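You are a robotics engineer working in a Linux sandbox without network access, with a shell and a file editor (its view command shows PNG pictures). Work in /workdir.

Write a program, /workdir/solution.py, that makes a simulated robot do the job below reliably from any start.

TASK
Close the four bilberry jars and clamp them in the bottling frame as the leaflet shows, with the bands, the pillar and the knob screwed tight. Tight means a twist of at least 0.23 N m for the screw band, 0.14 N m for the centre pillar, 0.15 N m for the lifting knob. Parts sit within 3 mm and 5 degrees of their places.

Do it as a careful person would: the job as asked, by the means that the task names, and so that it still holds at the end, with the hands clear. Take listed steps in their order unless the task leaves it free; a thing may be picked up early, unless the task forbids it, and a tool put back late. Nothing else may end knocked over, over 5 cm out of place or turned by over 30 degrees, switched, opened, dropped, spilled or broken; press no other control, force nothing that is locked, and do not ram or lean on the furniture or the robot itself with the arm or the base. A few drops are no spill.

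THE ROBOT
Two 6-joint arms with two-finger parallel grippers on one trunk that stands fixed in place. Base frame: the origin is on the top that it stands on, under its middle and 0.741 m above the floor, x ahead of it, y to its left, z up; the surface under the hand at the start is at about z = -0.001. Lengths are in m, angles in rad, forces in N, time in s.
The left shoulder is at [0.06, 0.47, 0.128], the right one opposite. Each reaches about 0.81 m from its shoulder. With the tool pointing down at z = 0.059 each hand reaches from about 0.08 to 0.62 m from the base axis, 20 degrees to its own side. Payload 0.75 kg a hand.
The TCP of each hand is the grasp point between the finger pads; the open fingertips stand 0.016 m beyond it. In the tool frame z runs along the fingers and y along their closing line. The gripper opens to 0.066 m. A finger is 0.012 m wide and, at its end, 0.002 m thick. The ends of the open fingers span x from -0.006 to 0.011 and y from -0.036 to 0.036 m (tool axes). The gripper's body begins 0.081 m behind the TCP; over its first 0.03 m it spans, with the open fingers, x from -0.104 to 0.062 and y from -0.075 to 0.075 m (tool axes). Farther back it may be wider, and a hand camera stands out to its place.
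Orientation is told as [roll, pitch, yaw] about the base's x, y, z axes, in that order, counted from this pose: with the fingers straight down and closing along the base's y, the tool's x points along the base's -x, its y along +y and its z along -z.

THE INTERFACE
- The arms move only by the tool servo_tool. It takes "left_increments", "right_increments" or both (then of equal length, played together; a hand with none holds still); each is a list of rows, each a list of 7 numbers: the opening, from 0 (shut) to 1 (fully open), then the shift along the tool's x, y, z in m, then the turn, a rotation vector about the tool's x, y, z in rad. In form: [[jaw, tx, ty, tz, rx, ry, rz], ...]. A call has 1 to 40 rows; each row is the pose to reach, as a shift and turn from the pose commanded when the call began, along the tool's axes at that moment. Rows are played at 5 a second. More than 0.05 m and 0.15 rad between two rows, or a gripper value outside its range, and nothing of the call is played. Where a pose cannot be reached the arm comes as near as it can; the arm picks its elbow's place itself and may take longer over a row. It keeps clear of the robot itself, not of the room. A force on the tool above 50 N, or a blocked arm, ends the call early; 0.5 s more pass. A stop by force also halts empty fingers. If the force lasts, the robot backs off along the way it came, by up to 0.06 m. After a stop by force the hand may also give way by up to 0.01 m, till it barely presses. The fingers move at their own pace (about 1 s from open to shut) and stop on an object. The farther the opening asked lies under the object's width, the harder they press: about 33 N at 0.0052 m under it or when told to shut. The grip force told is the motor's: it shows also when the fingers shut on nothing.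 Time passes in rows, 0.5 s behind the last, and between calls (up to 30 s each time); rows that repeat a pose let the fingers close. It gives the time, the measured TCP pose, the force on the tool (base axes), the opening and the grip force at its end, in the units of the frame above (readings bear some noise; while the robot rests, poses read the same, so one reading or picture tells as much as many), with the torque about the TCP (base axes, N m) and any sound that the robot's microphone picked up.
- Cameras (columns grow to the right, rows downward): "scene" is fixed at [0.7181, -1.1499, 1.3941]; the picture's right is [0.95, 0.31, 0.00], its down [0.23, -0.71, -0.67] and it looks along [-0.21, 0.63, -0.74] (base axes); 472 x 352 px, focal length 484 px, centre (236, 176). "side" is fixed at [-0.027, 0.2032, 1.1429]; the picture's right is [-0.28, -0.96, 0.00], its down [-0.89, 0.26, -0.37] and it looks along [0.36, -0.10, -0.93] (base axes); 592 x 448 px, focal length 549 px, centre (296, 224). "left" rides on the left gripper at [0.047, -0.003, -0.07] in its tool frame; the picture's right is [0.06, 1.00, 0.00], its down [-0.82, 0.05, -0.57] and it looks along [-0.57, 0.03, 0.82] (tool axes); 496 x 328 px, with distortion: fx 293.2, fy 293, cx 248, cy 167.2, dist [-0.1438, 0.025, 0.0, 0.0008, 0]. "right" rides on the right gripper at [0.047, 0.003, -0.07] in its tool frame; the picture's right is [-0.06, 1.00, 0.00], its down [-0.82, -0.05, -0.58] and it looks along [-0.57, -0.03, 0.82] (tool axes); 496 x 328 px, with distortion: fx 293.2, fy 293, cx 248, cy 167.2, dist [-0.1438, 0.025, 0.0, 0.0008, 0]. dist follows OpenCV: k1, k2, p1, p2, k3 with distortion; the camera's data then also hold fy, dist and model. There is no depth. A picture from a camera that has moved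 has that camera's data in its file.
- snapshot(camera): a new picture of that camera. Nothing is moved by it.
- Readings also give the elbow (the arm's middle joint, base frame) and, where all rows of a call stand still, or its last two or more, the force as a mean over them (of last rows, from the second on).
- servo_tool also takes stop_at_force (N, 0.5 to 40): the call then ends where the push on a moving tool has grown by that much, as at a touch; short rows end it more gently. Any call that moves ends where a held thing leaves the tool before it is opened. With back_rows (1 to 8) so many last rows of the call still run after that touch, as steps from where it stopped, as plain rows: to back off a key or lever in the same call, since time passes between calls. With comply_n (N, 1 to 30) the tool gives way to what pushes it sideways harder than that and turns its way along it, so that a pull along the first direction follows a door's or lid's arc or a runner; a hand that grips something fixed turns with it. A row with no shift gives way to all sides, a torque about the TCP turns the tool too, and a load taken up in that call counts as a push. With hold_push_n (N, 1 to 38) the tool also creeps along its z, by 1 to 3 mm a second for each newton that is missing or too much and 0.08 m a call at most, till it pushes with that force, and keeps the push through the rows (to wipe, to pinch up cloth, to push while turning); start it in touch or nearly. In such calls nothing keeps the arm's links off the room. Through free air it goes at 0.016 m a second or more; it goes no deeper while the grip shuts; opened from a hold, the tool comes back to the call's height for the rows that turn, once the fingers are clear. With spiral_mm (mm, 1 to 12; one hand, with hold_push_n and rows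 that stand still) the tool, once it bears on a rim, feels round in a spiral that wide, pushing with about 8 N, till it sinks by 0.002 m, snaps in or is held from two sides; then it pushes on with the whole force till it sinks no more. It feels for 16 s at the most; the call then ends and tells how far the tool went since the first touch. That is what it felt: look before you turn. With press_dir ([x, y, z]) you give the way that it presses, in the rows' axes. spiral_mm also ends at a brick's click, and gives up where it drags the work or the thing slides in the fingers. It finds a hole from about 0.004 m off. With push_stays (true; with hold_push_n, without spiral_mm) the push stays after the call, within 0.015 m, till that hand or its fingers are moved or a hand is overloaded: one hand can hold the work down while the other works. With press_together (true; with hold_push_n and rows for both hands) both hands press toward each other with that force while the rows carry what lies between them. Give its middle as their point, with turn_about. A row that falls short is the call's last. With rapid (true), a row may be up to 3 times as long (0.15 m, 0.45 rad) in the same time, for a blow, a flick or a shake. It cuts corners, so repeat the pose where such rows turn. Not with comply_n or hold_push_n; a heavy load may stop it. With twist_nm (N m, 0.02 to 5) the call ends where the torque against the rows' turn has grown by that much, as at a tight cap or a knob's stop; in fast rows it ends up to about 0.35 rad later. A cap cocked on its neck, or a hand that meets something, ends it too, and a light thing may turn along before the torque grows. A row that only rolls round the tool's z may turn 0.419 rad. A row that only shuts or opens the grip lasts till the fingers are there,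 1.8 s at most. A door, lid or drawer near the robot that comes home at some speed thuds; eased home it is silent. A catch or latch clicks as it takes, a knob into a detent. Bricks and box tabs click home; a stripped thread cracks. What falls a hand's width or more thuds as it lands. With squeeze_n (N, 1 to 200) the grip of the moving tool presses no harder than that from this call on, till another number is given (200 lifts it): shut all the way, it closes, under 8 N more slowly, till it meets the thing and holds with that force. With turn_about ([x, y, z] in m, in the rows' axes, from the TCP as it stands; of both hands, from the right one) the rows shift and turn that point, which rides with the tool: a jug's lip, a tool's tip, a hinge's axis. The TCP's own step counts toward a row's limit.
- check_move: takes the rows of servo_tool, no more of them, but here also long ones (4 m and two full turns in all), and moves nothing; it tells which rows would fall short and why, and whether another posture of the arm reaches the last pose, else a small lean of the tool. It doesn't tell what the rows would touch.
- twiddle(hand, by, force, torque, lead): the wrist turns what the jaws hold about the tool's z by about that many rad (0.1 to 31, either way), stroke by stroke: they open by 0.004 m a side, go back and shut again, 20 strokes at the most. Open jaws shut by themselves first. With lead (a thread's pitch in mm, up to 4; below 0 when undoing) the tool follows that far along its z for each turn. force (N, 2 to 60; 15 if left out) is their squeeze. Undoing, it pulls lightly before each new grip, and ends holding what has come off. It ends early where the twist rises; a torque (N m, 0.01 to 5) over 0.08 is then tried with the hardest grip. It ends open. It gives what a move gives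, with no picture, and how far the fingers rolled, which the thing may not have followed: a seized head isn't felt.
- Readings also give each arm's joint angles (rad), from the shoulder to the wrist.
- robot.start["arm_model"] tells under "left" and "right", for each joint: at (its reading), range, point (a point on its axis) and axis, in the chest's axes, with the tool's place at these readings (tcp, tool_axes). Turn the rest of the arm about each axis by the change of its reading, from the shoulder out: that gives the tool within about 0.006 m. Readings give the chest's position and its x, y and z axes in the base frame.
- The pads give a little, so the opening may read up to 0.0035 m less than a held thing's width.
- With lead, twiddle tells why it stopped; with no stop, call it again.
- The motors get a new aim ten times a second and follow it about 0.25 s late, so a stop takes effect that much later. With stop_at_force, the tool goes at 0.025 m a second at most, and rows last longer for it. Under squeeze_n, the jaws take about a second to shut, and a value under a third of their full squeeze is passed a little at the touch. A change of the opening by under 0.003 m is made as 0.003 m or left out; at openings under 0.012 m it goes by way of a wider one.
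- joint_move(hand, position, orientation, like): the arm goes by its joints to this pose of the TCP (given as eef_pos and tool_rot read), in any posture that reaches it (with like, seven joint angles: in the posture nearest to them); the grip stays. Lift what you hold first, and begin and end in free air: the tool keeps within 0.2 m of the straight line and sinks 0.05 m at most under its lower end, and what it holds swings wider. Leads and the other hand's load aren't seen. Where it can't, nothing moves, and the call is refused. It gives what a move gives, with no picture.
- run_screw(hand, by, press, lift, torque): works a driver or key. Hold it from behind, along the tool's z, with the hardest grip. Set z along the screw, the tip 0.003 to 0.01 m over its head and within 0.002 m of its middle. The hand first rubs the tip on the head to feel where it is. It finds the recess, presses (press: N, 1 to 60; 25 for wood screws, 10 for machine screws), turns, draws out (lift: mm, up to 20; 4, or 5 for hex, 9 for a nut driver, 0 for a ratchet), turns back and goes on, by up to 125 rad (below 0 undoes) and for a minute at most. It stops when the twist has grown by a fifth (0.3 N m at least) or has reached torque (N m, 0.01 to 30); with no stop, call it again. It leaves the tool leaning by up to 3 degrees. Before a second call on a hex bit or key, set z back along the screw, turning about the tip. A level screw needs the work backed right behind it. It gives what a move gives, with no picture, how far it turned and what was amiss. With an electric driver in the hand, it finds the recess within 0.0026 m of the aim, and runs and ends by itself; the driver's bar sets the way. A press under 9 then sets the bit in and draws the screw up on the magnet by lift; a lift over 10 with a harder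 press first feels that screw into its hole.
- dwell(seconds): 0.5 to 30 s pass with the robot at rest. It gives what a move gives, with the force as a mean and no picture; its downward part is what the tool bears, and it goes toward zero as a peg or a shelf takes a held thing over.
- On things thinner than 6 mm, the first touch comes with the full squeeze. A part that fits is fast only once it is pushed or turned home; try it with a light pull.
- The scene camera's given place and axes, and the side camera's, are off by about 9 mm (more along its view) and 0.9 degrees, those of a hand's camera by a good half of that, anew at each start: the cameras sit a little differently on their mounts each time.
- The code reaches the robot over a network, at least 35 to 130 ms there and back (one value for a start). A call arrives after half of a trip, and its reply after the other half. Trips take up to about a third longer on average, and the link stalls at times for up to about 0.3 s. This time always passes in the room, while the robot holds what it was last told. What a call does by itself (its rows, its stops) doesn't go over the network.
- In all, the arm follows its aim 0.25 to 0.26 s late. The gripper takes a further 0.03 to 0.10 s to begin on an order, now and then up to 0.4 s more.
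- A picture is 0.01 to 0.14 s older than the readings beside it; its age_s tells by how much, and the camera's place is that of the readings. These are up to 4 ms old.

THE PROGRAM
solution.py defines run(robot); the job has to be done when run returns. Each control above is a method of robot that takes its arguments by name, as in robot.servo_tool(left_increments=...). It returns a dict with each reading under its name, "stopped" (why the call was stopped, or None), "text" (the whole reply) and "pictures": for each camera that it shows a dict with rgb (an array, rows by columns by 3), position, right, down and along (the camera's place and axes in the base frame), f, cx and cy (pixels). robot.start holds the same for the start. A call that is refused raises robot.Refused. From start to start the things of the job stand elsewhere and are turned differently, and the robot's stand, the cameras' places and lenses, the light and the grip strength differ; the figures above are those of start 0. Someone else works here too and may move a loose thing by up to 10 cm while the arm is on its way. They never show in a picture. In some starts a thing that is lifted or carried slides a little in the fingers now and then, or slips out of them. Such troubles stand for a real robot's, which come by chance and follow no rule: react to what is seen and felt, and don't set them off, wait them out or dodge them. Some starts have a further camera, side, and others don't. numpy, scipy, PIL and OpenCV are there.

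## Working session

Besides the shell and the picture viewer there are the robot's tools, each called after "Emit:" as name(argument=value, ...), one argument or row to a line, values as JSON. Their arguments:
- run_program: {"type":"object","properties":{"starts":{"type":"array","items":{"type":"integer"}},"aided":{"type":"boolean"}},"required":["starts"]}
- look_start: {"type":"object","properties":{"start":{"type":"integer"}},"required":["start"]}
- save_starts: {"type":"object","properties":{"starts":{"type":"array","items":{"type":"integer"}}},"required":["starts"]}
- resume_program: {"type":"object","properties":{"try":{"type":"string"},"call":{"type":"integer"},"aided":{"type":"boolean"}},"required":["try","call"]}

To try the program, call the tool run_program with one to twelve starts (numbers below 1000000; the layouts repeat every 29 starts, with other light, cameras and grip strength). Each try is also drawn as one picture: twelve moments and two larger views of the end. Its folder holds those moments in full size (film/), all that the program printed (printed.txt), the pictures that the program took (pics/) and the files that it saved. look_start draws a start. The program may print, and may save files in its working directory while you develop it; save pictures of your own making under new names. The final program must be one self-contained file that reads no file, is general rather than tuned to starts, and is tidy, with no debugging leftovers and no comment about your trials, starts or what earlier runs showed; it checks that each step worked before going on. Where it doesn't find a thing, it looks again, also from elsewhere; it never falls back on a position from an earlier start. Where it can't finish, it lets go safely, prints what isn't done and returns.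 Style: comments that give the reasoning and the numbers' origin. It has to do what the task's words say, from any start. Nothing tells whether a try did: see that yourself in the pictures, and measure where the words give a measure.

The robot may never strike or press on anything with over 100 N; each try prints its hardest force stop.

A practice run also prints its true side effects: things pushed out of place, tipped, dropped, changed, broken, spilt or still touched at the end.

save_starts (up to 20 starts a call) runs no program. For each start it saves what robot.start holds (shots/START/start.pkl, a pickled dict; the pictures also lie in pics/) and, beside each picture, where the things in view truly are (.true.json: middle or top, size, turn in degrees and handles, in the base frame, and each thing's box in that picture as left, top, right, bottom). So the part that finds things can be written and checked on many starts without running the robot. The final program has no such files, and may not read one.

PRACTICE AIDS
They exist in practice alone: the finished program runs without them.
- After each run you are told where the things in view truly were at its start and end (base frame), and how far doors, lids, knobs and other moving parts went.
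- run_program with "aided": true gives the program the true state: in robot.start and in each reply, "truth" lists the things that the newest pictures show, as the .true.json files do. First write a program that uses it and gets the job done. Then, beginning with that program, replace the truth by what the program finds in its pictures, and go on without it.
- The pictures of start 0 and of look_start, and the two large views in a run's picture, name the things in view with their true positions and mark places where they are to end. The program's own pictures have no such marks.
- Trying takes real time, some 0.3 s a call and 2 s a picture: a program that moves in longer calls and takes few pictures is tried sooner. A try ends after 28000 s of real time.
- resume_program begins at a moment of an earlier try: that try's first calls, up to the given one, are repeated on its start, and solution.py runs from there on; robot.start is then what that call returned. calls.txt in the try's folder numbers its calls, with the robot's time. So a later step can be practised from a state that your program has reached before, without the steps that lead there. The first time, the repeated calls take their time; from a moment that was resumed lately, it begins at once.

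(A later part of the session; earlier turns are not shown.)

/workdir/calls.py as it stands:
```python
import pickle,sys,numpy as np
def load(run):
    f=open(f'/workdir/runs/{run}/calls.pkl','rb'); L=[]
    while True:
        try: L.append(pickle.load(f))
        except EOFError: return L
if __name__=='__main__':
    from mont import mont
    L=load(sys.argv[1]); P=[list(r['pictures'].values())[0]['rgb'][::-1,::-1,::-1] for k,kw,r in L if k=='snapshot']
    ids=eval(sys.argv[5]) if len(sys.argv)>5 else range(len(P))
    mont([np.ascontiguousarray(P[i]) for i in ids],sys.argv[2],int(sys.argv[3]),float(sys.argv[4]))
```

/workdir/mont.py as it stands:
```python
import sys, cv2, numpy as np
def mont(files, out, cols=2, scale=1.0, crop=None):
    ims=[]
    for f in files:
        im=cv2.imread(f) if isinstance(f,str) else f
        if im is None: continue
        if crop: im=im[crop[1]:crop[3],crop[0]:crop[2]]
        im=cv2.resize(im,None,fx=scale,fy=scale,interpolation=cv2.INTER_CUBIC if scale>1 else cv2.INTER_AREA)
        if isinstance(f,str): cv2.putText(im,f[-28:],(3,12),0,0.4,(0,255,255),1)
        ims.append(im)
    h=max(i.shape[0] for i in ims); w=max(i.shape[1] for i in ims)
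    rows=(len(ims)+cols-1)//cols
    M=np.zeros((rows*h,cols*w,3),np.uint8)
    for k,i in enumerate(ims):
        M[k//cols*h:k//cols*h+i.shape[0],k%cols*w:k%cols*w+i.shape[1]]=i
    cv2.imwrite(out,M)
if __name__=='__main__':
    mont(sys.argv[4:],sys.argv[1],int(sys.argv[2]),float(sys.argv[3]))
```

View /workdir/start0/pics/000_side.png

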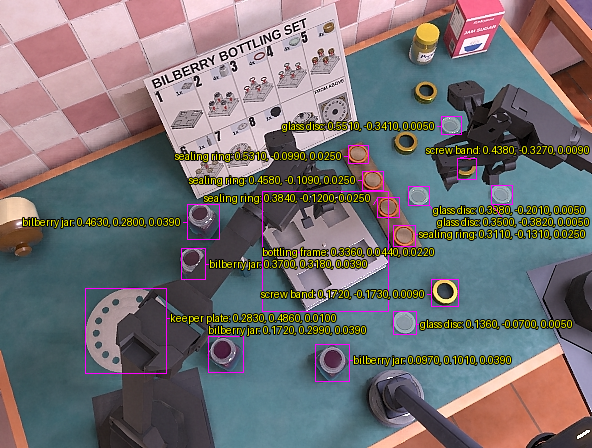

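```bash
cd /workdir; cat lab.py; W=170 ./lg 033 . "centre|  at |SEE.*take" | head -120
```

```text
# offline helpers
import glob,pickle,json,time,sys,os
exec(''.join(open(f).read() for f in sorted(glob.glob('/workdir/src/*.py'))))
from calls import load
from mont import mont
np.set_printoptions(precision=2,suppress=True,linewidth=200)
class Fake:
    def __init__(s,start): s.start=start
RUNS={**{s:f'008_start{s}' for s in (0,1,3,5,8,11,14,17,20,22,25,26)},2:'007_start2',27:'007_start27'}
def views_of(run):
    L=load(run); rb=Fake(L[0][2]); arms={n:Arm(rb,n) for n in('left','right')}; V=[]
    for k,kw,r in L[1:]:
        if k=='snapshot':
            v=View(arms[kw['camera']],r['pictures'][kw['camera']]); v.rgb=r['pictures'][kw['camera']]['rgb']; v.truth=r.get('truth'); V.append(v)
        elif 'left_eef_pos' in r:
            for a in arms.values(): a.read(r)
    return list(arms.values()),V
def old_views():
    rb=Fake(pickle.load(open('shots/1/start.pkl','rb'))); arms={n:Arm(rb,n) for n in('left','right')}; V=[]
    for l in pickle.load(open('runs/004_start1/log.pkl','rb')):
        if l.get('pic') is None: continue
        a=arms[l['n']]; a.angles=a.links.angles(np.insert(l['q'],2,0)); a.read_pose=(np.array(l['p']),np.array(l['R'])); a.width=l['w']
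        v=View(a,l['pic']); v.rgb=l['pic']['rgb']; V.append(v)
    return list(arms.values()),V
def draw(s,size=360,thing=None,pad=1.25,txt=''):
    v=s.view; t=thing or s.thing; P=v.project(t.at(s.points)); 
    if len(P)==0: return np.zeros((size,size,3),'u1')
    c=(P.max(0)+P.min(0))/2; h=max((P.max(0)-P.min(0)).max()*pad/2,12); k=size/2/h
    M=np.array([[-k,0,size/2+k*c[0]],[0,-k,size/2+k*c[1]]]); im=cv2.warpAffine(np.ascontiguousarray(v.rgb[...,::-1]),M,(size,size),flags=cv2.INTER_CUBIC)
    ok=np.ones(len(P),bool)
    if hasattr(s,'planes') and len(s.planes)==len(P): ok=(abs(s.equations(t,1)[0])<.9)&(s.clear>.25)
    for p,o in zip(P,ok): cv2.circle(im,tuple(int(x) for x in np.round(16*(M@np.r_[p,1]))),16,(0,255,0) if o else (0,0,255),-1,cv2.LINE_AA,4)
    cv2.putText(im,'%s %.2f %.2f'%(txt,s.support,s.seen),(2,12),0,.45,(0,255,255),1); return im
def truth_of(st):
    T={}
    for f in glob.glob(f'shots/{st}/pics/*.true.json'):
        d=json.load(open(f)); d=d if isinstance(d,list) else d.get('things',d)
        for t in d: T[(t['name'],tuple(t['centre']))]=t
    return list(T.values())
SH={'bottling frame':FRAME,'bilberry jar':JAR,'sealing ring':RING,'glass disc':DISC,'screw band':BAND,'keeper plate':PLATE}
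def true_things(st,table):
    return [Thing(SH[t['name']],[*t['centre'][:2],table+(0.028 if t['name']=='sealing ring' else SH[t['name']].height)],about_z(np.radians(t['yaw']))) for t in truth_of(st)]
def calib_truth(st,av=None):
    arms,V=av or views_of(RUNS[st]); C=Calibration(arms)
    for a in arms:
        for v in [v for v in V if v.arm is a][1:8:3]: C.add_fingers(v)
    C.solve(); T=true_things(st,0.0); fr=[t for t in T if t.shape is FRAME][0]; done=set()
    for sp in ([.015,.015,.015,.03,.03,.04],[.004]*3+[.01]*3):
        for v in V:
            v.update()
            if v in done: continue
            s=Sighting(v,fr,sp)
            if s.support>.7 and s.seen>.3: C.evidence.append((s,fr)); done.add(v)
        C.solve()
    for v in V: v.update()
    for t in T:
        if t is not fr: t.top[2]+=C.table
    return arms,V,C,T,fr
def rim_ids(s):
    sh=s.thing.shape; P=s.points/MM; ids=np.zeros(len(P),int); best=np.full(len(P),1e9); up=abs(s.tangents[:,2])>.5
    for i,((o,_),d,h) in enumerate(sh.rims):
        e=norm(P[:,None,:2]-o).min(1)+abs(P[:,2]+d)+up*100; ids[e<best]=i; best=np.minimum(e,best)
    for i,((o,_),a,b) in enumerate(sh.walls):
        e=norm(P[:,None,:2]-o).min(1)+(~up)*100; ids[e<best]=i+len(sh.rims); best=np.minimum(e,best)
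    out=np.where(up[:,None],unit(P*[1,1,0]),np.cross(s.tangents,UP)); return ids,out
def analyse(Cs,base=[1e-6]*6,lens=[1e-6]*3,link=1e-6,wob=None,zs=1e-6,show=True,pat=.7,armsd=None,grip=[1e-6]*6,dh=1e-6,common=[1e-6]*6):
    # one linear step with extra unknowns, shapes shared by all calibrations
    idx={}; sc=[]; st=[]
    def slot(k,s,v=None):
        if k not in idx: idx[k]=np.arange(len(sc),len(sc)+len(s)); sc.extend(s); st.extend(np.zeros(len(s)) if v is None else v)
        return idx[k]
    rows=[]
    for C in Cs:
        for s,t in C.evidence:
            v=s.view; a=v.arm; sl={C:slot(C,[.01],[C.table]),a:slot(a,C.ARM if armsd is None else armsd,a.errors),v:slot(v,C.WOBBLE if wob is None else wob,v.wobble)}
            if t: sl[t]=slot(t,[.05,.05,zs,1e-6,1e-6,.1 if t.shape.sides else 1e-6])
            u,M=C.motions(v,t,sl); m,J,w=s.equations(t or Thing(None,v.tcp,v.tool),1e9); U=[u]; A=[J@M]
            if t:
                U.append(slot((a,'base'),base)); A.append(-J@carried(t.top-a.links.shoulder))
                el,wr,tc,_,_=a.links.chain(v.angles); U.append(slot((a,'link'),[link]*2)); A.append(-J[:,:3]@unit(np.array([el-a.links.shoulder,wr-el])).T)
                U.append(slot((a,'grip'),grip)); A.append(-J@carried(t.top-v.tcp)@np.kron(np.eye(2),v.tool))
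                U.append(slot((C.arms[0],'common'),common)); A.append(-J@carried(t.top))
                U.append(slot((a,'gain'),[dh]*6)); A.append(-J@carried(t.top-v.tcp)@a.links.jacobian(v.angles)*(v.angles-[-a.side,.3,1.3,0,1.6,0]))
                sh=t.shape; n=len(sh.rims)+len(sh.walls); ids,out=rim_ids(s); oh=np.eye(n)[ids]
                U+=[slot((sh,'r'),[1e-6 if sh is FRAME else .001]+[.001]*(n-1)),slot((sh,'depth'),[1e-6]+[.002]*(n-1)),slot((sh,'top'),[1e-6 if sh is BAND else .003])]
                A+=[oh*(J[:,:3]*(out@t.axes.T)).sum(1)[:,None],-oh*J[:,2:3],J[:,2:3]]
                X=(t.at(s.points)-v.eye)@v.axes; X=unit(X); pl=s.planes*293
                U.append(slot((a,'lens'),lens)); A.append(np.c_[(pl[:,:2]*X[:,:2]).sum(1),pl[:,:2]*X[:,2:]])
            rows.append((np.concatenate(U),np.hstack(A),m,w))
    sc=np.array(sc); st=np.array(st); x=np.zeros(len(sc))
    for p in (3,1.5,pat,pat,pat):
        H=np.eye(len(sc)); g=st/sc; g=g.copy(); cost=0
        for u,A,m,w in rows:
            r=m+A@x[u]; ww=w/(1+(r/p)**2); B=A*sc[u]; H[np.ix_(u,u)]+=(B.T*ww)@B; g[u]+=(B.T*ww)@m; cost+=(w*p*p*np.log1p((r/p)**2)).sum()
        cost+=(((st+x)/sc)**2).sum(); x=-np.linalg.solve(H,g)*sc
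    W=np.array([(st+x)[i] for k,i in idx.items() if isinstance(k,View)]); print('cost %.0f  evid %.0f'%(cost,cost+np.linalg.slogdet(H)[1]),'wob',W.std(0)*1e3)
    if show:
        for k,i in idx.items():
            if isinstance(k,tuple) and sc[i].max()>2e-6 and (show>1 or isinstance(k[0],Shape)): print(k[0].name,k[1],x[i]*1e3)
            if isinstance(k,Arm) and show>1: print(k.name,(st+x)[i]*1e3)
    return idx,x
def add_parts(C,V,T,fr,kinds,sps=(.006,.003),far=.5,sup=.7):
    for sp in sps:
        C.evidence=[e for e in C.evidence if e[1] in(None,fr)]
        for t in T:
            if t.shape not in kinds: continue
            for v in V:
                if norm(v.eye-t.top)>far: continue
                s=Sighting(v,t,[sp,sp,.002,0,0,.3*(t.shape is PILLAR)+.02*(t.shape is JAR)],[o for o in T if o is not t and o.shape in(JAR,PILLAR)])
                if s.support>sup and s.seen>.6: C.evidence.append((s,t)); s.rel=(v.axes.T@(s.thing.top-v.eye),v.axes.T@s.thing.axes)
        C.solve((10,3,1,1,1,1))
        for v in V: v.update()
        for s,t in C.evidence:
            if hasattr(s,'rel'): s.thing=Thing(t.shape,s.view.eye+s.view.axes@s.rel[0],s.view.axes@s.rel[1])
def start1():
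    arms,V=old_views(); a2,V2=views_of(RUNS[1])
    for v in V2: v.arm=arms[v.arm.name=='right']
    arms,VV,C,T,fr=calib_truth(1,(arms,V+V2))
    for t in T:
        if t is not fr: t.top[0]-=.007
    T+=[Thing(KNOB,[.5096,.2475,C.table+KNOB.height]),Thing(PILLAR,[.4585,.124,C.table+PILLAR.height])]
    return arms,VV,C,T,fr
def hough(pairs,rs,ds,outline=lambda r:circle(r,48),minang=0):
    # pairs: (view,thing). mean edge agreement for each (depth, radius), near and far halves
    H=np.zeros((2,len(ds),len(rs))); N=H.copy()
    O=np.array([outline(r)[0] for r in rs]); n=outline(1)[1]; tg=np.cross(UP,np.pad(n,[(0,0),(0,1)]))
    P=np.concatenate([np.broadcast_to(O,(len(ds),)+O.shape),np.broadcast_to(-ds[:,None,None,None],(len(ds),)+O.shape[:2]+(1,))],-1).reshape(-1,len(n),3)*MM
    for v,t in pairs:
        e=(v.eye-t.top)@t.axes; W=t.at(P); px,nn=v.normals(W,tg@t.axes.T); ag=agreement(sample(v.grooves,px),nn); ok=v.shows(W); f=(unit(e[:2]-P[...,:2])*n).sum(-1)
        for k,sg in enumerate((1,-1)):
            m=ok&(f*sg>.1); H[k]+=(ag*m).sum(1).reshape(H.shape[1:]); N[k]+=m.sum(1).reshape(H.shape[1:])
    return H/np.maximum(N,1)
def heat(H,rs,ds,k=8,txt=''):
    im=cv2.applyColorMap(np.clip(H/max(H.max(),.3)*255,0,255).astype('u1'),cv2.COLORMAP_TURBO); sx=k*(rs[1]-rs[0])*2; sy=k*(ds[1]-ds[0]); im=cv2.resize(im,None,fx=sx,fy=sy,interpolation=cv2.INTER_CUBIC)
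    pk=(H==ndimage.maximum_filter(H,5))&(H>.55*H.max()); out=sorted([(round(float(H[i,j]),2),float(round(rs[j],2)),float(round(ds[i],2))) for i,j in zip(*np.nonzero(pk))])[::-1][:8]; print(txt,out)
    for j,r in enumerate(rs):
        if abs(r%5)<1e-6: cv2.putText(im,'|%d'%r,(int((j+.5)*sx)-2,10),0,.35,(255,255,255),1)
    for i,d in enumerate(ds):
        if abs(d%10)<1e-6: cv2.putText(im,'-%d'%d,(0,int((i+.5)*sy)+4),0,.35,(255,255,255),1)
    return im
def coloured(arms,V):
    for a in arms:
        tt=table_tint([v for v in V if v.arm is a])
        for v in V:
            if v.arm is a: v.colours=Colours(v,tt)
LOG=[]
def log(*a): LOG.append(a)
def seen_of(run):
    L=load(run); f=open(f'/workdir/runs/{run}/seen/all.pkl','rb'); S=[]
    while True:
        try: S.append(pickle.load(f))
        except EOFError: break
    rb=Fake(pickle.load(open('/workdir/shots/0/start.pkl','rb'))); off=int(open(f'/workdir/runs/{run}/log.txt').read(4)) if 'arm_model' not in L[0][2] or L[0][2].get('time',0)>0 else 0
    for s in S:
        r=L[s['call']-off][2]; a=Arm(rb,s['arm']); a.errors=s['errors']; a.angles=s['angles']; a.read_pose=s['read_pose']; a.width=s['width']
        s['arm_']=a; s['pic']=r['pictures'][s['arm']]; s['truth']=r.get('truth')
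    return S
def view_of(s):
    v=View(s['arm_'],s['pic']); v.rgb=s['pic']['rgb']; return v
def moves(run,ids,name='right'):
    L=load(run); off=int(open(f'/workdir/runs/{run}/log.txt').read(4)) if L[0][2].get('time')!=0 else 0
    a=Arm(Fake(pickle.load(open('/workdir/shots/0/start.pkl','rb'))),name); prev=None
    for i in ids:
        k,kw,r=L[i-off]
        if name+'_eef_pos' not in r: continue
        a.read(r); q=a.links.solve(*a.read_pose); p,R=a.read_pose
        if prev and name+'_increments' in kw:
            row=np.array(kw[name+'_increments'][-1]); c=a.links.solve(prev[1]+prev[2]@row[1:4],prev[2]@rotation(row[4:]))-prev[0]
            print(i,len(kw[name+'_increments']),'cmd',(c*1e3).round(0),'dq',((q-prev[0])*1e3).round(0),'dp',((p-prev[1])@about_z(q[0])*1e3).round(1),'F',(a.force@about_z(q[0])).round(0),a.width)
        else: print(i,k,q)
        prev=(q,p,R)
def data(run,name):
    L=load(run); off=int(open(f'/workdir/runs/{run}/log.txt').read(4)) if L[0][2].get('time')!=0 else 0
    a=Arm(Fake(pickle.load(open('/workdir/shots/0/start.pkl','rb'))),name); a.read(L[0][2]); cmd=a.read_pose; seg=0; D=[]
    for i,(k,kw,r) in enumerate(L):
        if i==0 or name+'_eef_pos' not in r: continue
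        a.read(r); n=0
        if k=='joint_move' and kw['hand']==name: cmd=(np.array(kw['position']),Rotation.from_euler('xyz',kw['orientation']).as_matrix()@DOWN); seg+=1
        elif name+'_increments' in kw:
            n=len(kw[name+'_increments']); row=np.array(kw[name+'_increments'][-1]); cmd=(cmd[0]+cmd[1]@row[1:4],cmd[1]@rotation(row[4:]))
            if r['stopped']: cmd=a.read_pose; seg+=1
        else: continue
        q=a.links.solve(*a.read_pose); el,wr,tcp,R,ax=a.links.chain(q); J=a.links.jacobian(q)
        D.append(dict(i=i+off,n=n,seg=seg,c=a.links.solve(*cmd),tau=(carried(wr-tcp)@J).T@np.r_[a.force,a.moment],lev=a.links.levers(q),q=q,w=a.width))
    return D
def joints(run,name,lo,hi):
    D=[d for d in data(run,name) if lo<=d['i']<=hi]; p=D[0]; print('q',p['q'])
    for d in D[1:]:
        f=lambda v:' '.join('%4.0f'%x for x in v)
        print(d['i'],'%2d'%d['n'],'dc',f((d['c']-p['c'])*1e3),'| dq',f((d['q']-p['q'])*1e3),'| tau',f(d['tau']*100)); p=d
BYNAME={s.name:s for s in (FRAME,JAR,RING,DISC,BAND,PILLAR,PLATE,KNOB,RACK,SPOT)}
def radii(v,t,others=(),sp=None):
    s=Sighting(v,t,sp if sp is not None else [.002,.002,.003,0,0,.02],others)
    if s.support<.6: return None
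    ids,out=rim_ids(s); n=len(t.shape.rims)+len(t.shape.walls); ray=s.thing.top-v.eye; t2=Thing(t.shape,v.eye+ray*(t.top-v.eye)[2]/ray[2],s.thing.axes)
    w=s.equations(s.thing,.7)[2]; m,J,_=s.equations(t2,1); A=np.c_[J[:,:2],np.eye(n)[ids]*(J[:,:3]*(out@t2.axes.T)).sum(1)[:,None]]*MM
    x=-np.linalg.solve((A.T*w)@A+np.diag([.01,.01]+[.3]*n),(A.T*w)@m); return np.r_[norm(ray)*1e3,(s.thing.top-t.top)[2]*1e3,x[2:]]
371 RESUMED 030_start1 0.007587
379 lower 8.605 -1.143 0
379 down [-0.26 0.42 1.14] [-1.9 1.4 1.7]
381 shut [0.15 -0.4 2.21] [-3.5 4.6 -0.3] 0.0218 22.6
382 lifted [-0.19 0.42 -44.6] [0.2 -0.4 -7.5] 0.0218 23.3
384 HAND carried [-138.16 -245.59 129.53] tilt -1 lean 0 w 0.0218 22.5
384 SEE 4 frame frame sup 0.98 seen 0.22 d [-1.3 0.95 -0.12] [-0.36 0.54 0.91]
385 near [0.49 -1.34 29.07] tilt [-2. 4.] F [1. 1. 2.] 0.0216 22.9
388 lower 9 13.87 0
389 lower 9 6.342 0
390 lower 6.342 6.131 11.87
390 down [-1.76 0.28 5.13] tilt [5. -29.] F [-5. -0. 13.] 0.0216 22.9
390 SAVED
391 on R 0.15 tq 0.01 [-0.55 0.01 2.62] [-2. 5. 13.] 0.0216 22.9 | 0 -1 [0, 0] [0, 0] | fr -170 [0.236, 0.099]
393 stroke R 2.59 tq -0.00 [-0.78 0.59 2.76] [-1. 3. -1.] 0.0218 22.7 | 0 -1 [0, 0] [0, 0] | fr -170 [0.236, 0.099]
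394 open R 2.59 tq 0.02 [-0.88 0.59 2.76] [-0. -1. 0.] 0.0337 0 | 0 -1 [0, 0] [0, 0] | fr -170 [0.236, 0.099]
398 stroke R 2.59 tq -0.00 [-0.48 0.5 2.44] [1. -2. 1.] 0.0218 17.9 | 0 -1 [0, 0] [0, 0] | fr -170 [0.236, 0.099]
399 open R 2.59 tq -0.00 [-0.5 0.49 2.44] [2. -4. 1.] 0.0338 0.1 | 0 -1 [0, 0] [0, 0] | fr -170 [0.236, 0.099]
403 stroke R 2.59 tq -0.00 [-0.78 0.4 2.74] [-1. 1. -1.] 0.0218 18.4 | 0 -1 [0, 0] [0, 0] | fr -170 [0.236, 0.099]
404 open R 2.60 tq -0.01 [-0.78 0.4 2.74] [-0. -0. -0.] 0.0338 0.1 | 0 -1 [0, 0] [0, 0] | fr -170 [0.236, 0.099]
408 stroke R 2.59 tq 0.01 [-0.78 0.4 2.44] [1. -3. 1.] 0.0218 17 | 0 -1 [0, 0] [0, 0] | fr -170 [0.236, 0.099]
409 open R 2.60 tq -0.01 [-0.78 0.4 2.44] [1. -3. -0.] 0.0338 0.1 | 0 -1 [0, 0] [0, 0] | fr -170 [0.236, 0.099]
412 [servo_tool] stopped in row 6 (left hand): the torque grew by the amount asked | STOP
412 stroke R -2.16 tq -0.20 [-1.06 0. 2.44] [-1. 3. 0.] 0.0218 17.8 | 0 -1 [0, 0] [0, 0] | fr -170 [0.236, 0.099]
413 open R -2.18 tq 0.02 [-1.06 0. 2.44] [0. -0. -0.] 0.0338 0.1 | 0 -1 [0, 0] [0, 0] | fr -170 [0.236, 0.099]
417 tight R -2.60 tq 0.21 [-0.68 1.21 0.33] [1. -4. 1.] 0.0247 17.8 | 0 -1 [0, 0] [0, 0] | fr -170 [0.236, 0.099]
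418 tight R -2.58 tq 0.18 [-0.58 1.31 0.33] [2. -2. 0.] 0.0247 17.7 | 0 -1 [0, 0] [0, 0] | fr -170 [0.236, 0.099]
419 tight R -2.56 tq 0.18 [-0.58 1.31 0.33] [2. -2. -0.] 0.0247 18 | 0 -1 [0, 0] [0, 0] | fr -170 [0.236, 0.099]
420 tight R -2.53 tq 0.18 [-0.58 1.31 0.33] [2. -3. 0.] 0.0247 17.9 | 0 -1 [0, 0] [0, 0] | fr -170 [0.236, 0.099]
421 tight R -2.52 tq 0.22 [-0.58 1.21 0.33] [3. -4. -1.] 0.0245 17.1 | 0 -1 [0, 0] [0, 0] | fr -170 [0.236, 0.099]
422 tight R -2.50 tq 0.13 [-0.58 1.21 0.33] [3. -4. 0.] 0.0245 17.3 | 0 -1 [0, 0] [0, 0] | fr -170 [0.236, 0.099]
423 tight R -2.48 tq 0.16 [-0.58 1.31 0.33] [3. -3. 0.] 0.0243 16.8 | 0 -1 [0, 0] [0, 0] | fr -170 [0.236, 0.099]
424 tight R -2.45 tq 0.16 [-0.58 1.31 0.33] [3. -3. 0.] 0.0241 17.3 | 0 -1 [0, 0] [0, 0] | fr -170 [0.236, 0.099]
425 tight R -2.43 tq 0.14 [-0.58 1.31 0.33] [4. -4. -1.] 0.0241 16.7 | 0 -1 [0, 0] [0, 0] | fr -170 [0.236, 0.099]
426 tight R -2.41 tq 0.14 [-0.48 1.31 0.33] [1. -4. 0.] 0.0239 16.5 | 0 -1 [0, 0] [0, 0] | fr -170 [0.236, 0.099]
427 [servo_tool] stopped in row 6 (left hand): the torque grew by the amount asked | STOP
427 stroke R -1.93 tq -0.10 [0.02 1.42 0.23] [-1. 1. -0.] 0.022 18.2 | 0 -1 [0, 0] [0, 0] | fr -170 [0.236, 0.099]
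428 open R -1.94 tq -0.02 [0.02 1.42 0.23] [0. 1. -0.] 0.0338 0 | 0 -1 [0, 0] [0, 0] | fr -170 [0.236, 0.099]
432 tight R -2.60 tq 0.22 [-0.58 0.51 -0.41] [1. -5. 1.] 0.0247 18.2 | 0 -1 [0, 0] [0, 0] | fr -170 [0.236, 0.099]
433 tight R -2.58 tq 0.34 [-0.68 0.71 -0.41] [-2. -0. 1.] 0.0247 17.9 | 0 -1 [0, 0] [0, 0] | fr -170 [0.236, 0.099]
434 end R -2.56 tq 0.06 [0.23 0.62 -0.3] [3. -6. 0.] 0.0337 0.1 | 0 -1 [0, 0] [0, 0] | fr -170 [0.236, 0.099]
435 SAVED
435 ===== keeper plate left 0 0.2616
442 lower 6.592 -1.216 0.1213
442 down [-0.03 0.24 1.22] [-6.9 -1.6 1.2]
444 shut [-0.73 -1.04 1.02] [5.6 1.3 -0.1] 0.0295 23.5
445 lifted [-0.92 -1.58 -45.77] [0. 1.2 -8.2] 0.0295 22.8
447 HAND carried [-0.71 7.67 9.43] tilt 0 lean 0 w 0.0295 22.8
447 SEE 7 held keeper plate sup 0.63 seen 0.56 d [-0.46 0.3 -0.23] [0.08 -0.35 0.]
447 SEE 8 frame frame sup 0.00 seen 0.00 d [0. 0. 0.] [0. 0. 0.]
448 near [0.41 0.35 48.2] tilt [-2. 4.] F [1. 1. 2.] 0.0295 22.6
453 lower 9 34.76 0
454 lower 9 26.04 0
455 lower 9 15.39 0
456 lower 9 7.444 0
457 lower 7.444 3.715 5.682
457 down [-1.48 -0.17 2.72] tilt [33. -83.] F [-5. -1. 7.] 0.0295 22.9
459 open [-2.2 -0.25 2.67] tilt [35. -87.] F [-2. -1. -2.] 0.0374 0.1
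462 SEE 10 set keeper plate sup 0.85 seen 0.76 d [2.01 -0.3 -2.37] [2.5 -3.28 0.22]
462 RESULT [60.03 50.17 61.] 0 [0.093, 0.115]
462 SAVED
462 ===== lifting knob left 0 2.144
469 lower 5.826 1.974 0
470 lower 1.974 0.2719 0
470 down [0.68 0.32 -0.27] [-2.2 1. 2.3]
472 shut [-1.2 -0.68 2.39] [1. -0.4 -0.6] 0.0392 18.1
473 lifted [-1.54 -0.77 -46.3] [-0.6 0. -4.9] 0.0392 17.7
475 HAND carried [-72.94 -249.04 180.25] tilt -1 lean 0 w 0.0392 17.8
475 SEE 13 held lifting knob sup 0.59 seen 0.97 d [-0.24 0.43 -0.18] [-0.26 -6.07 0.01]
475 SEE 14 frame frame sup 0.84 seen 0.38 d [1.23 0.13 -0.43] [-0.56 0.57 1.33]
475 SEE 15 target keeper plate sup 0.51 seen 0.62 d [-0.89 0.27 0.44] [0. 0. 0.]
476 near [-0.67 -0.94 25.64] tilt [-1. 5.] F [-0. 0. 2.] 0.0392 17.5
479 lower 9 11.71 0.957
480 lower 9 9.169 11.15
480 down [0.18 -0.35 8.17] tilt [13. -20.] F [-6. -1. 11.] 0.0392 17.9
481 stir [0.18 -0.46 8.04] tilt [14. -25.] F [-6. -0. 13.] 0.0392 18.1
482 stir [0.06 -0.39 7.81] tilt [17. -30.] F [-3. -1. 12.] 0.0392 17.7
483 stir [-0.55 -0.32 7.44] tilt [18. -33.] F [-4. -0. 11.] 0.0392 17.8
483 SAVED
484 on R -0.10 tq 0.01 [0.02 -1.53 8.83] [-2. 3. 11.] 0.0392 17.8 | 0 -1 [0, 0] [0, 0] | fr -170 [0.236, 0.099]
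486 stroke R 2.59 tq 0.10 [-0.86 -0.52 8.05] [3. -8. 6.] 0.0394 17.9 | 0 -1 [0, 0] [0, 0] | fr -170 [0.236, 0.099]
487 open R 2.60 tq 0.02 [0.52 0.08 7.96] [1. -3. -0.] 0.0502 0.1 | 0 -1 [0, 0] [0, 0] | fr -170 [0.236, 0.099]
491 stroke R 2.59 tq 0.05 [-0.46 -0.71 7.52] [-0. -4. -0.] 0.0391 17.6 | 0 -1 [0, 0] [0, 0] | fr -170 [0.236, 0.099]
492 open R 2.60 tq 0.02 [0.4 1.18 7.49] [-1. 1. -2.] 0.05 0 | 0 -1 [0, 0] [0, 0] | fr -170 [0.236, 0.099]
496 stroke R 2.59 tq 0.02 [-1.36 0.69 7.68] [-3. 2. -0.] 0.0383 16.5 | 0 -1 [0, 0] [0, 0] | fr -170 [0.236, 0.1]
497 open R 2.59 tq 0.01 [-1.06 0.89 7.81] [0. 2. -2.] 0.0502 0 | 0 -1 [0, 0] [0, 0] | fr -170 [0.236, 0.1]
501 stroke R 2.59 tq 0.06 [-0.36 -0.11 7.44] [2. -6. 0.] 0.0383 18.2 | 0 -1 [0, 0] [0, 0] | fr -170 [0.236, 0.1]
502 open R 2.59 tq -0.02 [-0.06 -0. 7.43] [3. -5. 1.] 0.0502 0.1 | 0 -1 [0, 0] [0, 0] | fr -170 [0.236, 0.1]
506 stroke R 2.58 tq 0.03 [-1.76 1.19 7.42] [-3. 1. 5.] 0.0382 16.8 | 0 -1 [0, 0] [0, 0] | fr -171 [0.235, 0.101]
507 open R 2.59 tq 0.00 [0.9 1.28 7.4] [2. -0. -0.] 0.0502 0.1 | 0 -1 [0, 0] [0, 0] | fr -171 [0.235, 0.101]
511 stroke R 2.59 tq 0.04 [-0.85 0.89 7.46] [-2. 1. -0.] 0.038 17.1 | 0 -1 [0, 0] [0, 0] | fr -171 [0.235, 0.101]
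512 open R 2.59 tq -0.01 [0.02 0.99 7.58] [1. -0. 0.] 0.05 0 | 0 -1 [0, 0] [0, 0] | fr -171 [0.235, 0.101]
516 stroke R 2.59 tq 0.02 [-0.46 0.49 7.56] [-1. -4. 0.] 0.038 17.5 | 0 -1 [0, 0] [0, 0] | fr -171 [0.235, 0.101]
517 open R 2.59 tq -0.00 [-0.46 0.49 7.56] [0. -1. -1.] 0.05 0.1 | 0 -1 [0, 0] [0, 0] | fr -171 [0.235, 0.101]
520 [servo_tool] stopped in row 40 (left hand): the torque grew by the amount asked | STOP
520 stroke R 1.37 tq -0.19 [-0.06 0.39 7.77] [-0. 0. 0.] 0.0382 18.3 | 0 -1 [0, 0] [0, 0] | fr -171 [0.236, 0.101]
521 open R 1.35 tq -0.01 [-0.06 0.6 7.47] [0. -1. 0.] 0.0502 0 | 0 -1 [0, 0] [0, 0] | fr -171 [0.236, 0.101]
525 tight R -2.59 tq 0.22 [-0.15 -0. 7.31] [1. -1. 1.] 0.0391 18 | 0 -1 [0, 0] [0, 0] | fr -171 [0.236, 0.101]
526 tight R -2.58 tq 0.27 [-0.16 -0. 7.33] [-3. 4. 0.] 0.0391 18.1 | 0 -1 [0, 0] [0, 0] | fr -171 [0.236, 0.101]
527 end R -2.56 tq -0.00 [-0.16 -0. 7.33] [-2. 3. -2.] 0.05 0.1 | 0 -1 [0, 0] [0, 0] | fr -171 [0.236, 0.101]
528 SAVED
```

```bash
cd /workdir && ls runs/033_start1 runs/032_start1 | head -60; cat runs/033_start1/printed.txt | head; W=200 ./lg 032 . "centre|  at |SEE.*take" | head -70; du -sh runs; df -h . | tail -1
```

```text
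runs/032_start1:
calls.pkl
calls.txt
film
film.png
log.txt
pics
printed.txt
solution.py

runs/033_start1:
calls.pkl
calls.txt
film
film.png
job390.pkl
job435.pkl
job462.pkl
job483.pkl
job528.pkl
log.txt
pics
printed.txt
seen
solution.py
388 RESUMED 031_start1 0.003464
391 R 0.05 tq 0.01 [0.9 -0.29 10.43] [0. -0. -1.] 0.0623 0.1 -92 0 0.097 10 -170 [0.236, 0.098]
393 R -2.75 tq 0.00 [1.39 0.92 10.89] [0. -0. -0.] 0.0513 18.1 -92 0 0.097 10 -170 [0.236, 0.098]
394 R -2.26 tq 0.05 [1.78 0.52 11.] [1. -2. 2.] 0.0513 18.1 -119 1 0.097 9 -170 [0.236, 0.098]
395 R -1.77 tq 0.06 [2.09 0.12 11.02] [1. -0. 2.] 0.0513 18.4 -148 1 0.098 9 -170 [0.236, 0.098]
396 R -1.26 tq 0.05 [2.19 -0.38 10.85] [2. 3. 5.] 0.0513 18.6 -177 2 0.098 10 -170 [0.236, 0.098]
397 R -0.76 tq 0.07 [1.7 -0.68 10.86] [0. -2. 3.] 0.0513 18 155 2 0.098 10 -170 [0.236, 0.099]
398 R -0.26 tq 0.04 [0.5 -0.79 10.85] [-0. -4. 3.] 0.0513 18.2 126 3 0.099 10 -170 [0.236, 0.099]
399 R 0.24 tq 0.03 [-0.29 -0.1 11.05] [0. 2. 2.] 0.0513 17.7 97 3 0.099 10 -170 [0.236, 0.099]
400 R 0.74 tq 0.07 [-1.09 0.5 10.52] [1. 6. 0.] 0.0513 17.9 69 3 0.098 10 -170 [0.236, 0.099]
401 R 1.24 tq 0.04 [-1.09 0.8 11.52] [-4. -10. -0.] 0.0513 17.8 40 3 0.099 8 -170 [0.236, 0.099]
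402 R 1.74 tq 0.07 [-0.99 1.1 11.71] [-2. -6. 1.] 0.0513 18 12 3 0.1 9 -170 [0.236, 0.099]
403 R 2.24 tq 0.04 [-0.2 1.51 12.09] [-0. -1. 0.] 0.0513 18.2 -17 2 0.099 9 -170 [0.236, 0.099]
404 R 2.74 tq 0.03 [0.79 1.72 12.08] [0. 2. -0.] 0.0513 18 -46 1 0.099 8 -170 [0.236, 0.099]
407 R -2.25 tq -0.05 [1.79 1.32 12.79] [0. -3. 1.] 0.0517 18 -44 1 0.095 10 -170 [0.236, 0.099]
408 R -1.76 tq 0.04 [2.09 0.42 12.72] [0. -5. 1.] 0.0517 18 -72 1 0.095 10 -170 [0.236, 0.099]
409 R -1.26 tq 0.05 [2.29 -0.18 13.04] [2. 5. 8.] 0.0517 18.2 -100 2 0.096 10 -170 [0.236, 0.099]
410 R -0.77 tq 0.10 [1.89 -0.08 13.03] [-0. 0. 7.] 0.0517 18 -129 3 0.096 9 -170 [0.236, 0.099]
411 R -0.27 tq 0.08 [0.7 0.11 12.93] [1. 7. 8.] 0.0517 17.9 -158 3 0.097 9 -170 [0.236, 0.099]
412 R 0.24 tq 0.05 [-0. 0.21 13.01] [-0. -2. 0.] 0.0517 17.9 173 3 0.096 9 -170 [0.236, 0.099]
413 R 0.74 tq 0.04 [-0.89 0.4 12.91] [-2. -4. -0.] 0.0517 18.2 145 3 0.096 8 -170 [0.236, 0.099]
414 R 1.24 tq 0.05 [-0.9 0.9 12.89] [-2. -2. 0.] 0.0517 18.4 116 3 0.097 8 -170 [0.236, 0.099]
415 R 1.74 tq 0.03 [-0.6 1.1 12.88] [-2. -6. -0.] 0.0517 17.4 88 3 0.096 9 -170 [0.236, 0.099]
416 R 2.24 tq 0.06 [-0.11 1.5 12.86] [-2. -4. 0.] 0.0517 18.4 59 2 0.096 8 -170 [0.236, 0.099]
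417 R 2.73 tq 0.04 [0.38 1.81 12.85] [0. 3. -0.] 0.0517 17.8 31 1 0.096 8 -170 [0.236, 0.099]
420 R -2.25 tq 0.02 [1. 0.12 11.] [-0. -1. 1.] 0.0517 17.9 32 0 0.092 9 -170 [0.236, 0.099]
421 R -1.76 tq 0.09 [1.1 -0.18 12.03] [-0. -2. 0.] 0.0517 18.1 4 1 0.094 8 -170 [0.236, 0.099]
422 R -1.26 tq 0.03 [0.6 -0.29 12.13] [-1. -6. -1.] 0.0517 17.9 -25 2 0.094 8 -170 [0.236, 0.099]
423 R -0.76 tq 0.06 [-0.09 0.31 13.22] [-2. -4. -2.] 0.0517 18 -53 3 0.096 8 -170 [0.236, 0.099]
424 R -0.26 tq 0.04 [-0.59 0.91 13.2] [-2. -4. -3.] 0.0517 17.8 -82 4 0.096 8 -170 [0.236, 0.099]
425 R 0.21 tq 0.47 [-0.2 1.11 13.19] [1. 1. -1.] 0.0515 17.7 -102 4 0.096 8 -170 [0.236, 0.099]
426 R 0.27 tq 0.49 [-0.09 1.11 13.19] [0. 2. -0.] 0.0515 17.1 -103 5 0.096 8 -171 [0.236, 0.099]
427 R 0.34 tq 0.39 [-0.19 1.11 13.19] [0. -0. -2.] 0.0515 18.1 -103 6 0.096 8 -171 [0.237, 0.099]
428 R 0.41 tq 0.32 [-1.18 1.1 13.2] [-2. -2. 4.] 0.0508 15.9 -103 7 0.097 8 -171 [0.237, 0.099]
429 R 0.46 tq 0.36 [-2.26 0.9 13.23] [0. 2. 7.] 0.0502 18.1 -103 7 0.097 8 -171 [0.237, 0.099]
430 R 0.52 tq 0.44 [-2.86 1. 13.42] [-3. -7. 2.] 0.05 18 -103 7 0.098 8 -171 [0.237, 0.1]
431 R 0.57 tq 0.20 [-3.36 0.49 13.83] [-5. -10. 2.] 0.0499 17.3 -104 8 0.098 8 -171 [0.237, 0.1]
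432 R 0.65 tq 0.19 [-3.97 1.49 14.08] [-2. 0. 7.] 0.0482 17.1 -103 10 0.1 8 -171 [0.237, 0.1]
433 R 0.71 tq 0.20 [-4.77 1.87 14.17] [-2. 4. 8.] 0.0473 15.3 -103 10 0.1 8 -171 [0.237, 0.1]
434 R 0.76 tq 0.34 [-5.66 1.78 14.28] [-1. 8. 8.] 0.047 16.8 -103 10 0.1 8 -171 [0.237, 0.1]
435 R 0.84 tq 0.07 [-6.85 2.06 14.66] [-2. 8. 8.] 0.0445 15.2 -103 11 0.101 8 -171 [0.238, 0.1]
436 [servo_tool] stopped in row 2 (right hand): the held thing left the tool | STOP
436 R 1.35 tq -0.02 [-10.54 3.55 17.] [-1. 2. 3.] 0.0094 3.2 -101 9 0.1 11 -169 [0.246, 0.102]
437 R 1.84 tq 0.00 [-11.45 4.04 17.28] [-1. -1. 1.] 0 18.4 -101 9 0.099 11 -169 [0.246, 0.102]
438 R 2.33 tq 0.01 [-12.75 4.84 16.96] [-1. 11. 6.] 0 18.4 -101 9 0.098 11 -169 [0.246, 0.102]
439 R 2.84 tq -0.04 [-12.54 4.35 16.78] [-2. 2. 1.] 0 18.3 -101 9 0.1 11 -169 [0.246, 0.102]
442 R -2.15 tq -0.02 [-6.97 3.08 19.59] [2. 6. 3.] 0 0 -101 0 0.091 11 -169 [0.279, 0.134]
443 R -1.66 tq 0.03 [-7.17 3.08 19.49] [-1. -4. -1.] 0 0 -101 0 0.091 11 -169 [0.279, 0.134]
444 R -1.16 tq 0.01 [-7.06 2.78 19.49] [2. 6. 2.] 0 0 -101 0 0.091 11 -169 [0.279, 0.134]
445 R -0.66 tq 0.02 [-7.26 2.78 18.7] [1. 5. 2.] 0 0.1 -101 0 0.091 11 -169 [0.279, 0.134]
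446 R -0.16 tq 0.01 [-7.37 2.88 18.69] [0. 0. 0.] 0 0.1 -101 0 0.091 11 -169 [0.279, 0.134]
447 R 0.34 tq 0.03 [-7.47 3.08 18.58] [-1. -4. 0.] 0 0.1 -101 0 0.091 11 -169 [0.279, 0.134]
1.1G	runs
/dev/vda        252G  3.0G   79G   4% /
```

```bash
cd /workdir && cat /tmp/t.py; echo ------; cat /tmp/p.py; cat calls.py mont.py
```

```text
exec(open('lab.py').read())
ims=[]
for st in list(RUNS)[int(sys.argv[1])::2]:
    t0=time.time(); arms,V=views_of(RUNS[st]); coloured(arms,V); S=Scene(arms); LOG.clear()
    ok=[S.calibrate([v for v in V if v.arm is a]) for a in arms]; S.adjust(V); o=[]
    for sh in (JAR,RING,BAND,DISC,PLATE,KNOB,PILLAR):
        S.calibration.evidence+=S.find(sh,V,PARTS[sh]); S.adjust(V)
        c=sorted([l for l in LOG if l[1]==sh.name],key=lambda l:-l[4]-.3*l[3])[max(PARTS[sh]-1,0):PARTS[sh]+1]; o.append(sh.name.split()[-1][:3]+' '+' '.join('%.2f/%.2f/%d'%l[3:] for l in c))
    S.rack=[Thing(RACK,[*t.top[:2],S.table+RACK.height]) for t in S.loose if t.shape is RING]; S.map_room(V)
    T0=true_things(st,0); miss=[(t.shape.name,t.top[:2]) for t in T0 if min([norm((u.top-t.top)[:2]) for u in S.things() if u.shape is t.shape]+[1])>.015]
    ye=[np.degrees(wrap(yaw_of(u.axes)-yaw_of(t.axes),np.pi/2)) for t in T0 for u in S.things() if u.shape is t.shape and t.shape.sides and norm((u.top-t.top)[:2])<.015]
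    print(st,all(ok),' | '.join(o).replace('0.','.'),np.round(ye,1),miss,round(time.time()-t0))
    im=cv2.cvtColor(np.where(S.room<0,40,np.clip(120+S.room*1000,0,255)).astype('u1'),cv2.COLOR_GRAY2BGR)
    for t,c in [(t,{JAR:(160,0,160),RING:(0,100,255),BAND:(0,220,220),DISC:(0,200,0),KNOB:(0,0,0),PILLAR:(0,0,255)}.get(t.shape,(255,120,0))) for t in S.things()[::-1]]: im[t.gap(GRID)<0]=c
    cv2.imwrite(f'tmp/m{st:02d}.png',im[::-1,::-1])
------
exec(open('lab.py').read())
def lean_of(R): return np.arccos(np.clip(-R[2,2],-1,1))
for st in range(29):
    rb=Fake(pickle.load(open(f'shots/{st}/start.pkl','rb'))); arms=[Arm(rb,n) for n in('left','right')]; S=Scene(arms); S.room=np.ones(GRID.shape[:2])
    T=true_things(st,0); S.frame=[t for t in T if t.shape is FRAME][0]; S.loose=[t for t in T if t is not S.frame]; o=[]; t0=time.time()
    for sh,z in((JAR,.053),(RING,.0565),(DISC,.0615),(BAND,.07),(PLATE,.085)):
        P=[t for t in S.loose if t.shape is sh]; G=[Thing(sh,S.frame.at([x*MM,y*MM,z]),S.frame.axes) for x,y in (POCKETS if sh is not PLATE else [(0,0)])]
        L=[[min((best_leg(S,a,p,g) for a in arms),key=lambda l:l.cost) for g in G] for p in P]
        pm=min(itertools.permutations(range(len(G)),len(P)),key=lambda pm:sum(min(L[i][j].cost,1e3) for i,j in enumerate(pm)))
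        o.append(' '.join('%s%d/%-3.0f'%(L[i][j].arm.name[0],round(10*lean_of(L[i][j].take)),L[i][j].cost) for i,j in enumerate(pm)))
        S.loose=[t for t in S.loose if t.shape is not sh]; S.fitted+=G
    print('%2d'%st,'| '.join(o))
print(time.time()-t0)
import pickle,sys,numpy as np
def load(run):
    f=open(f'/workdir/runs/{run}/calls.pkl','rb'); L=[]
    while True:
        try: L.append(pickle.load(f))
        except EOFError: return L
if __name__=='__main__':
    from mont import mont
    L=load(sys.argv[1]); P=[list(r['pictures'].values())[0]['rgb'][::-1,::-1,::-1] for k,kw,r in L if k=='snapshot']
    ids=eval(sys.argv[5]) if len(sys.argv)>5 else range(len(P))
    mont([np.ascontiguousarray(P[i]) for i in ids],sys.argv[2],int(sys.argv[3]),float(sys.argv[4]))
import sys, cv2, numpy as np
def mont(files, out, cols=2, scale=1.0, crop=None):
    ims=[]
    for f in files:
        im=cv2.imread(f) if isinstance(f,str) else f
        if im is None: continue
        if crop: im=im[crop[1]:crop[3],crop[0]:crop[2]]
        im=cv2.resize(im,None,fx=scale,fy=scale,interpolation=cv2.INTER_CUBIC if scale>1 else cv2.INTER_AREA)
        if isinstance(f,str): cv2.putText(im,f[-28:],(3,12),0,0.4,(0,255,255),1)
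        ims.append(im)
    h=max(i.shape[0] for i in ims); w=max(i.shape[1] for i in ims)
    rows=(len(ims)+cols-1)//cols
    M=np.zeros((rows*h,cols*w,3),np.uint8)
    for k,i in enumerate(ims):
        M[k//cols*h:k//cols*h+i.shape[0],k%cols*w:k%cols*w+i.shape[1]]=i
    cv2.imwrite(out,M)
if __name__=='__main__':
    mont(sys.argv[4:],sys.argv[1],int(sys.argv[2]),float(sys.argv[3]))
```

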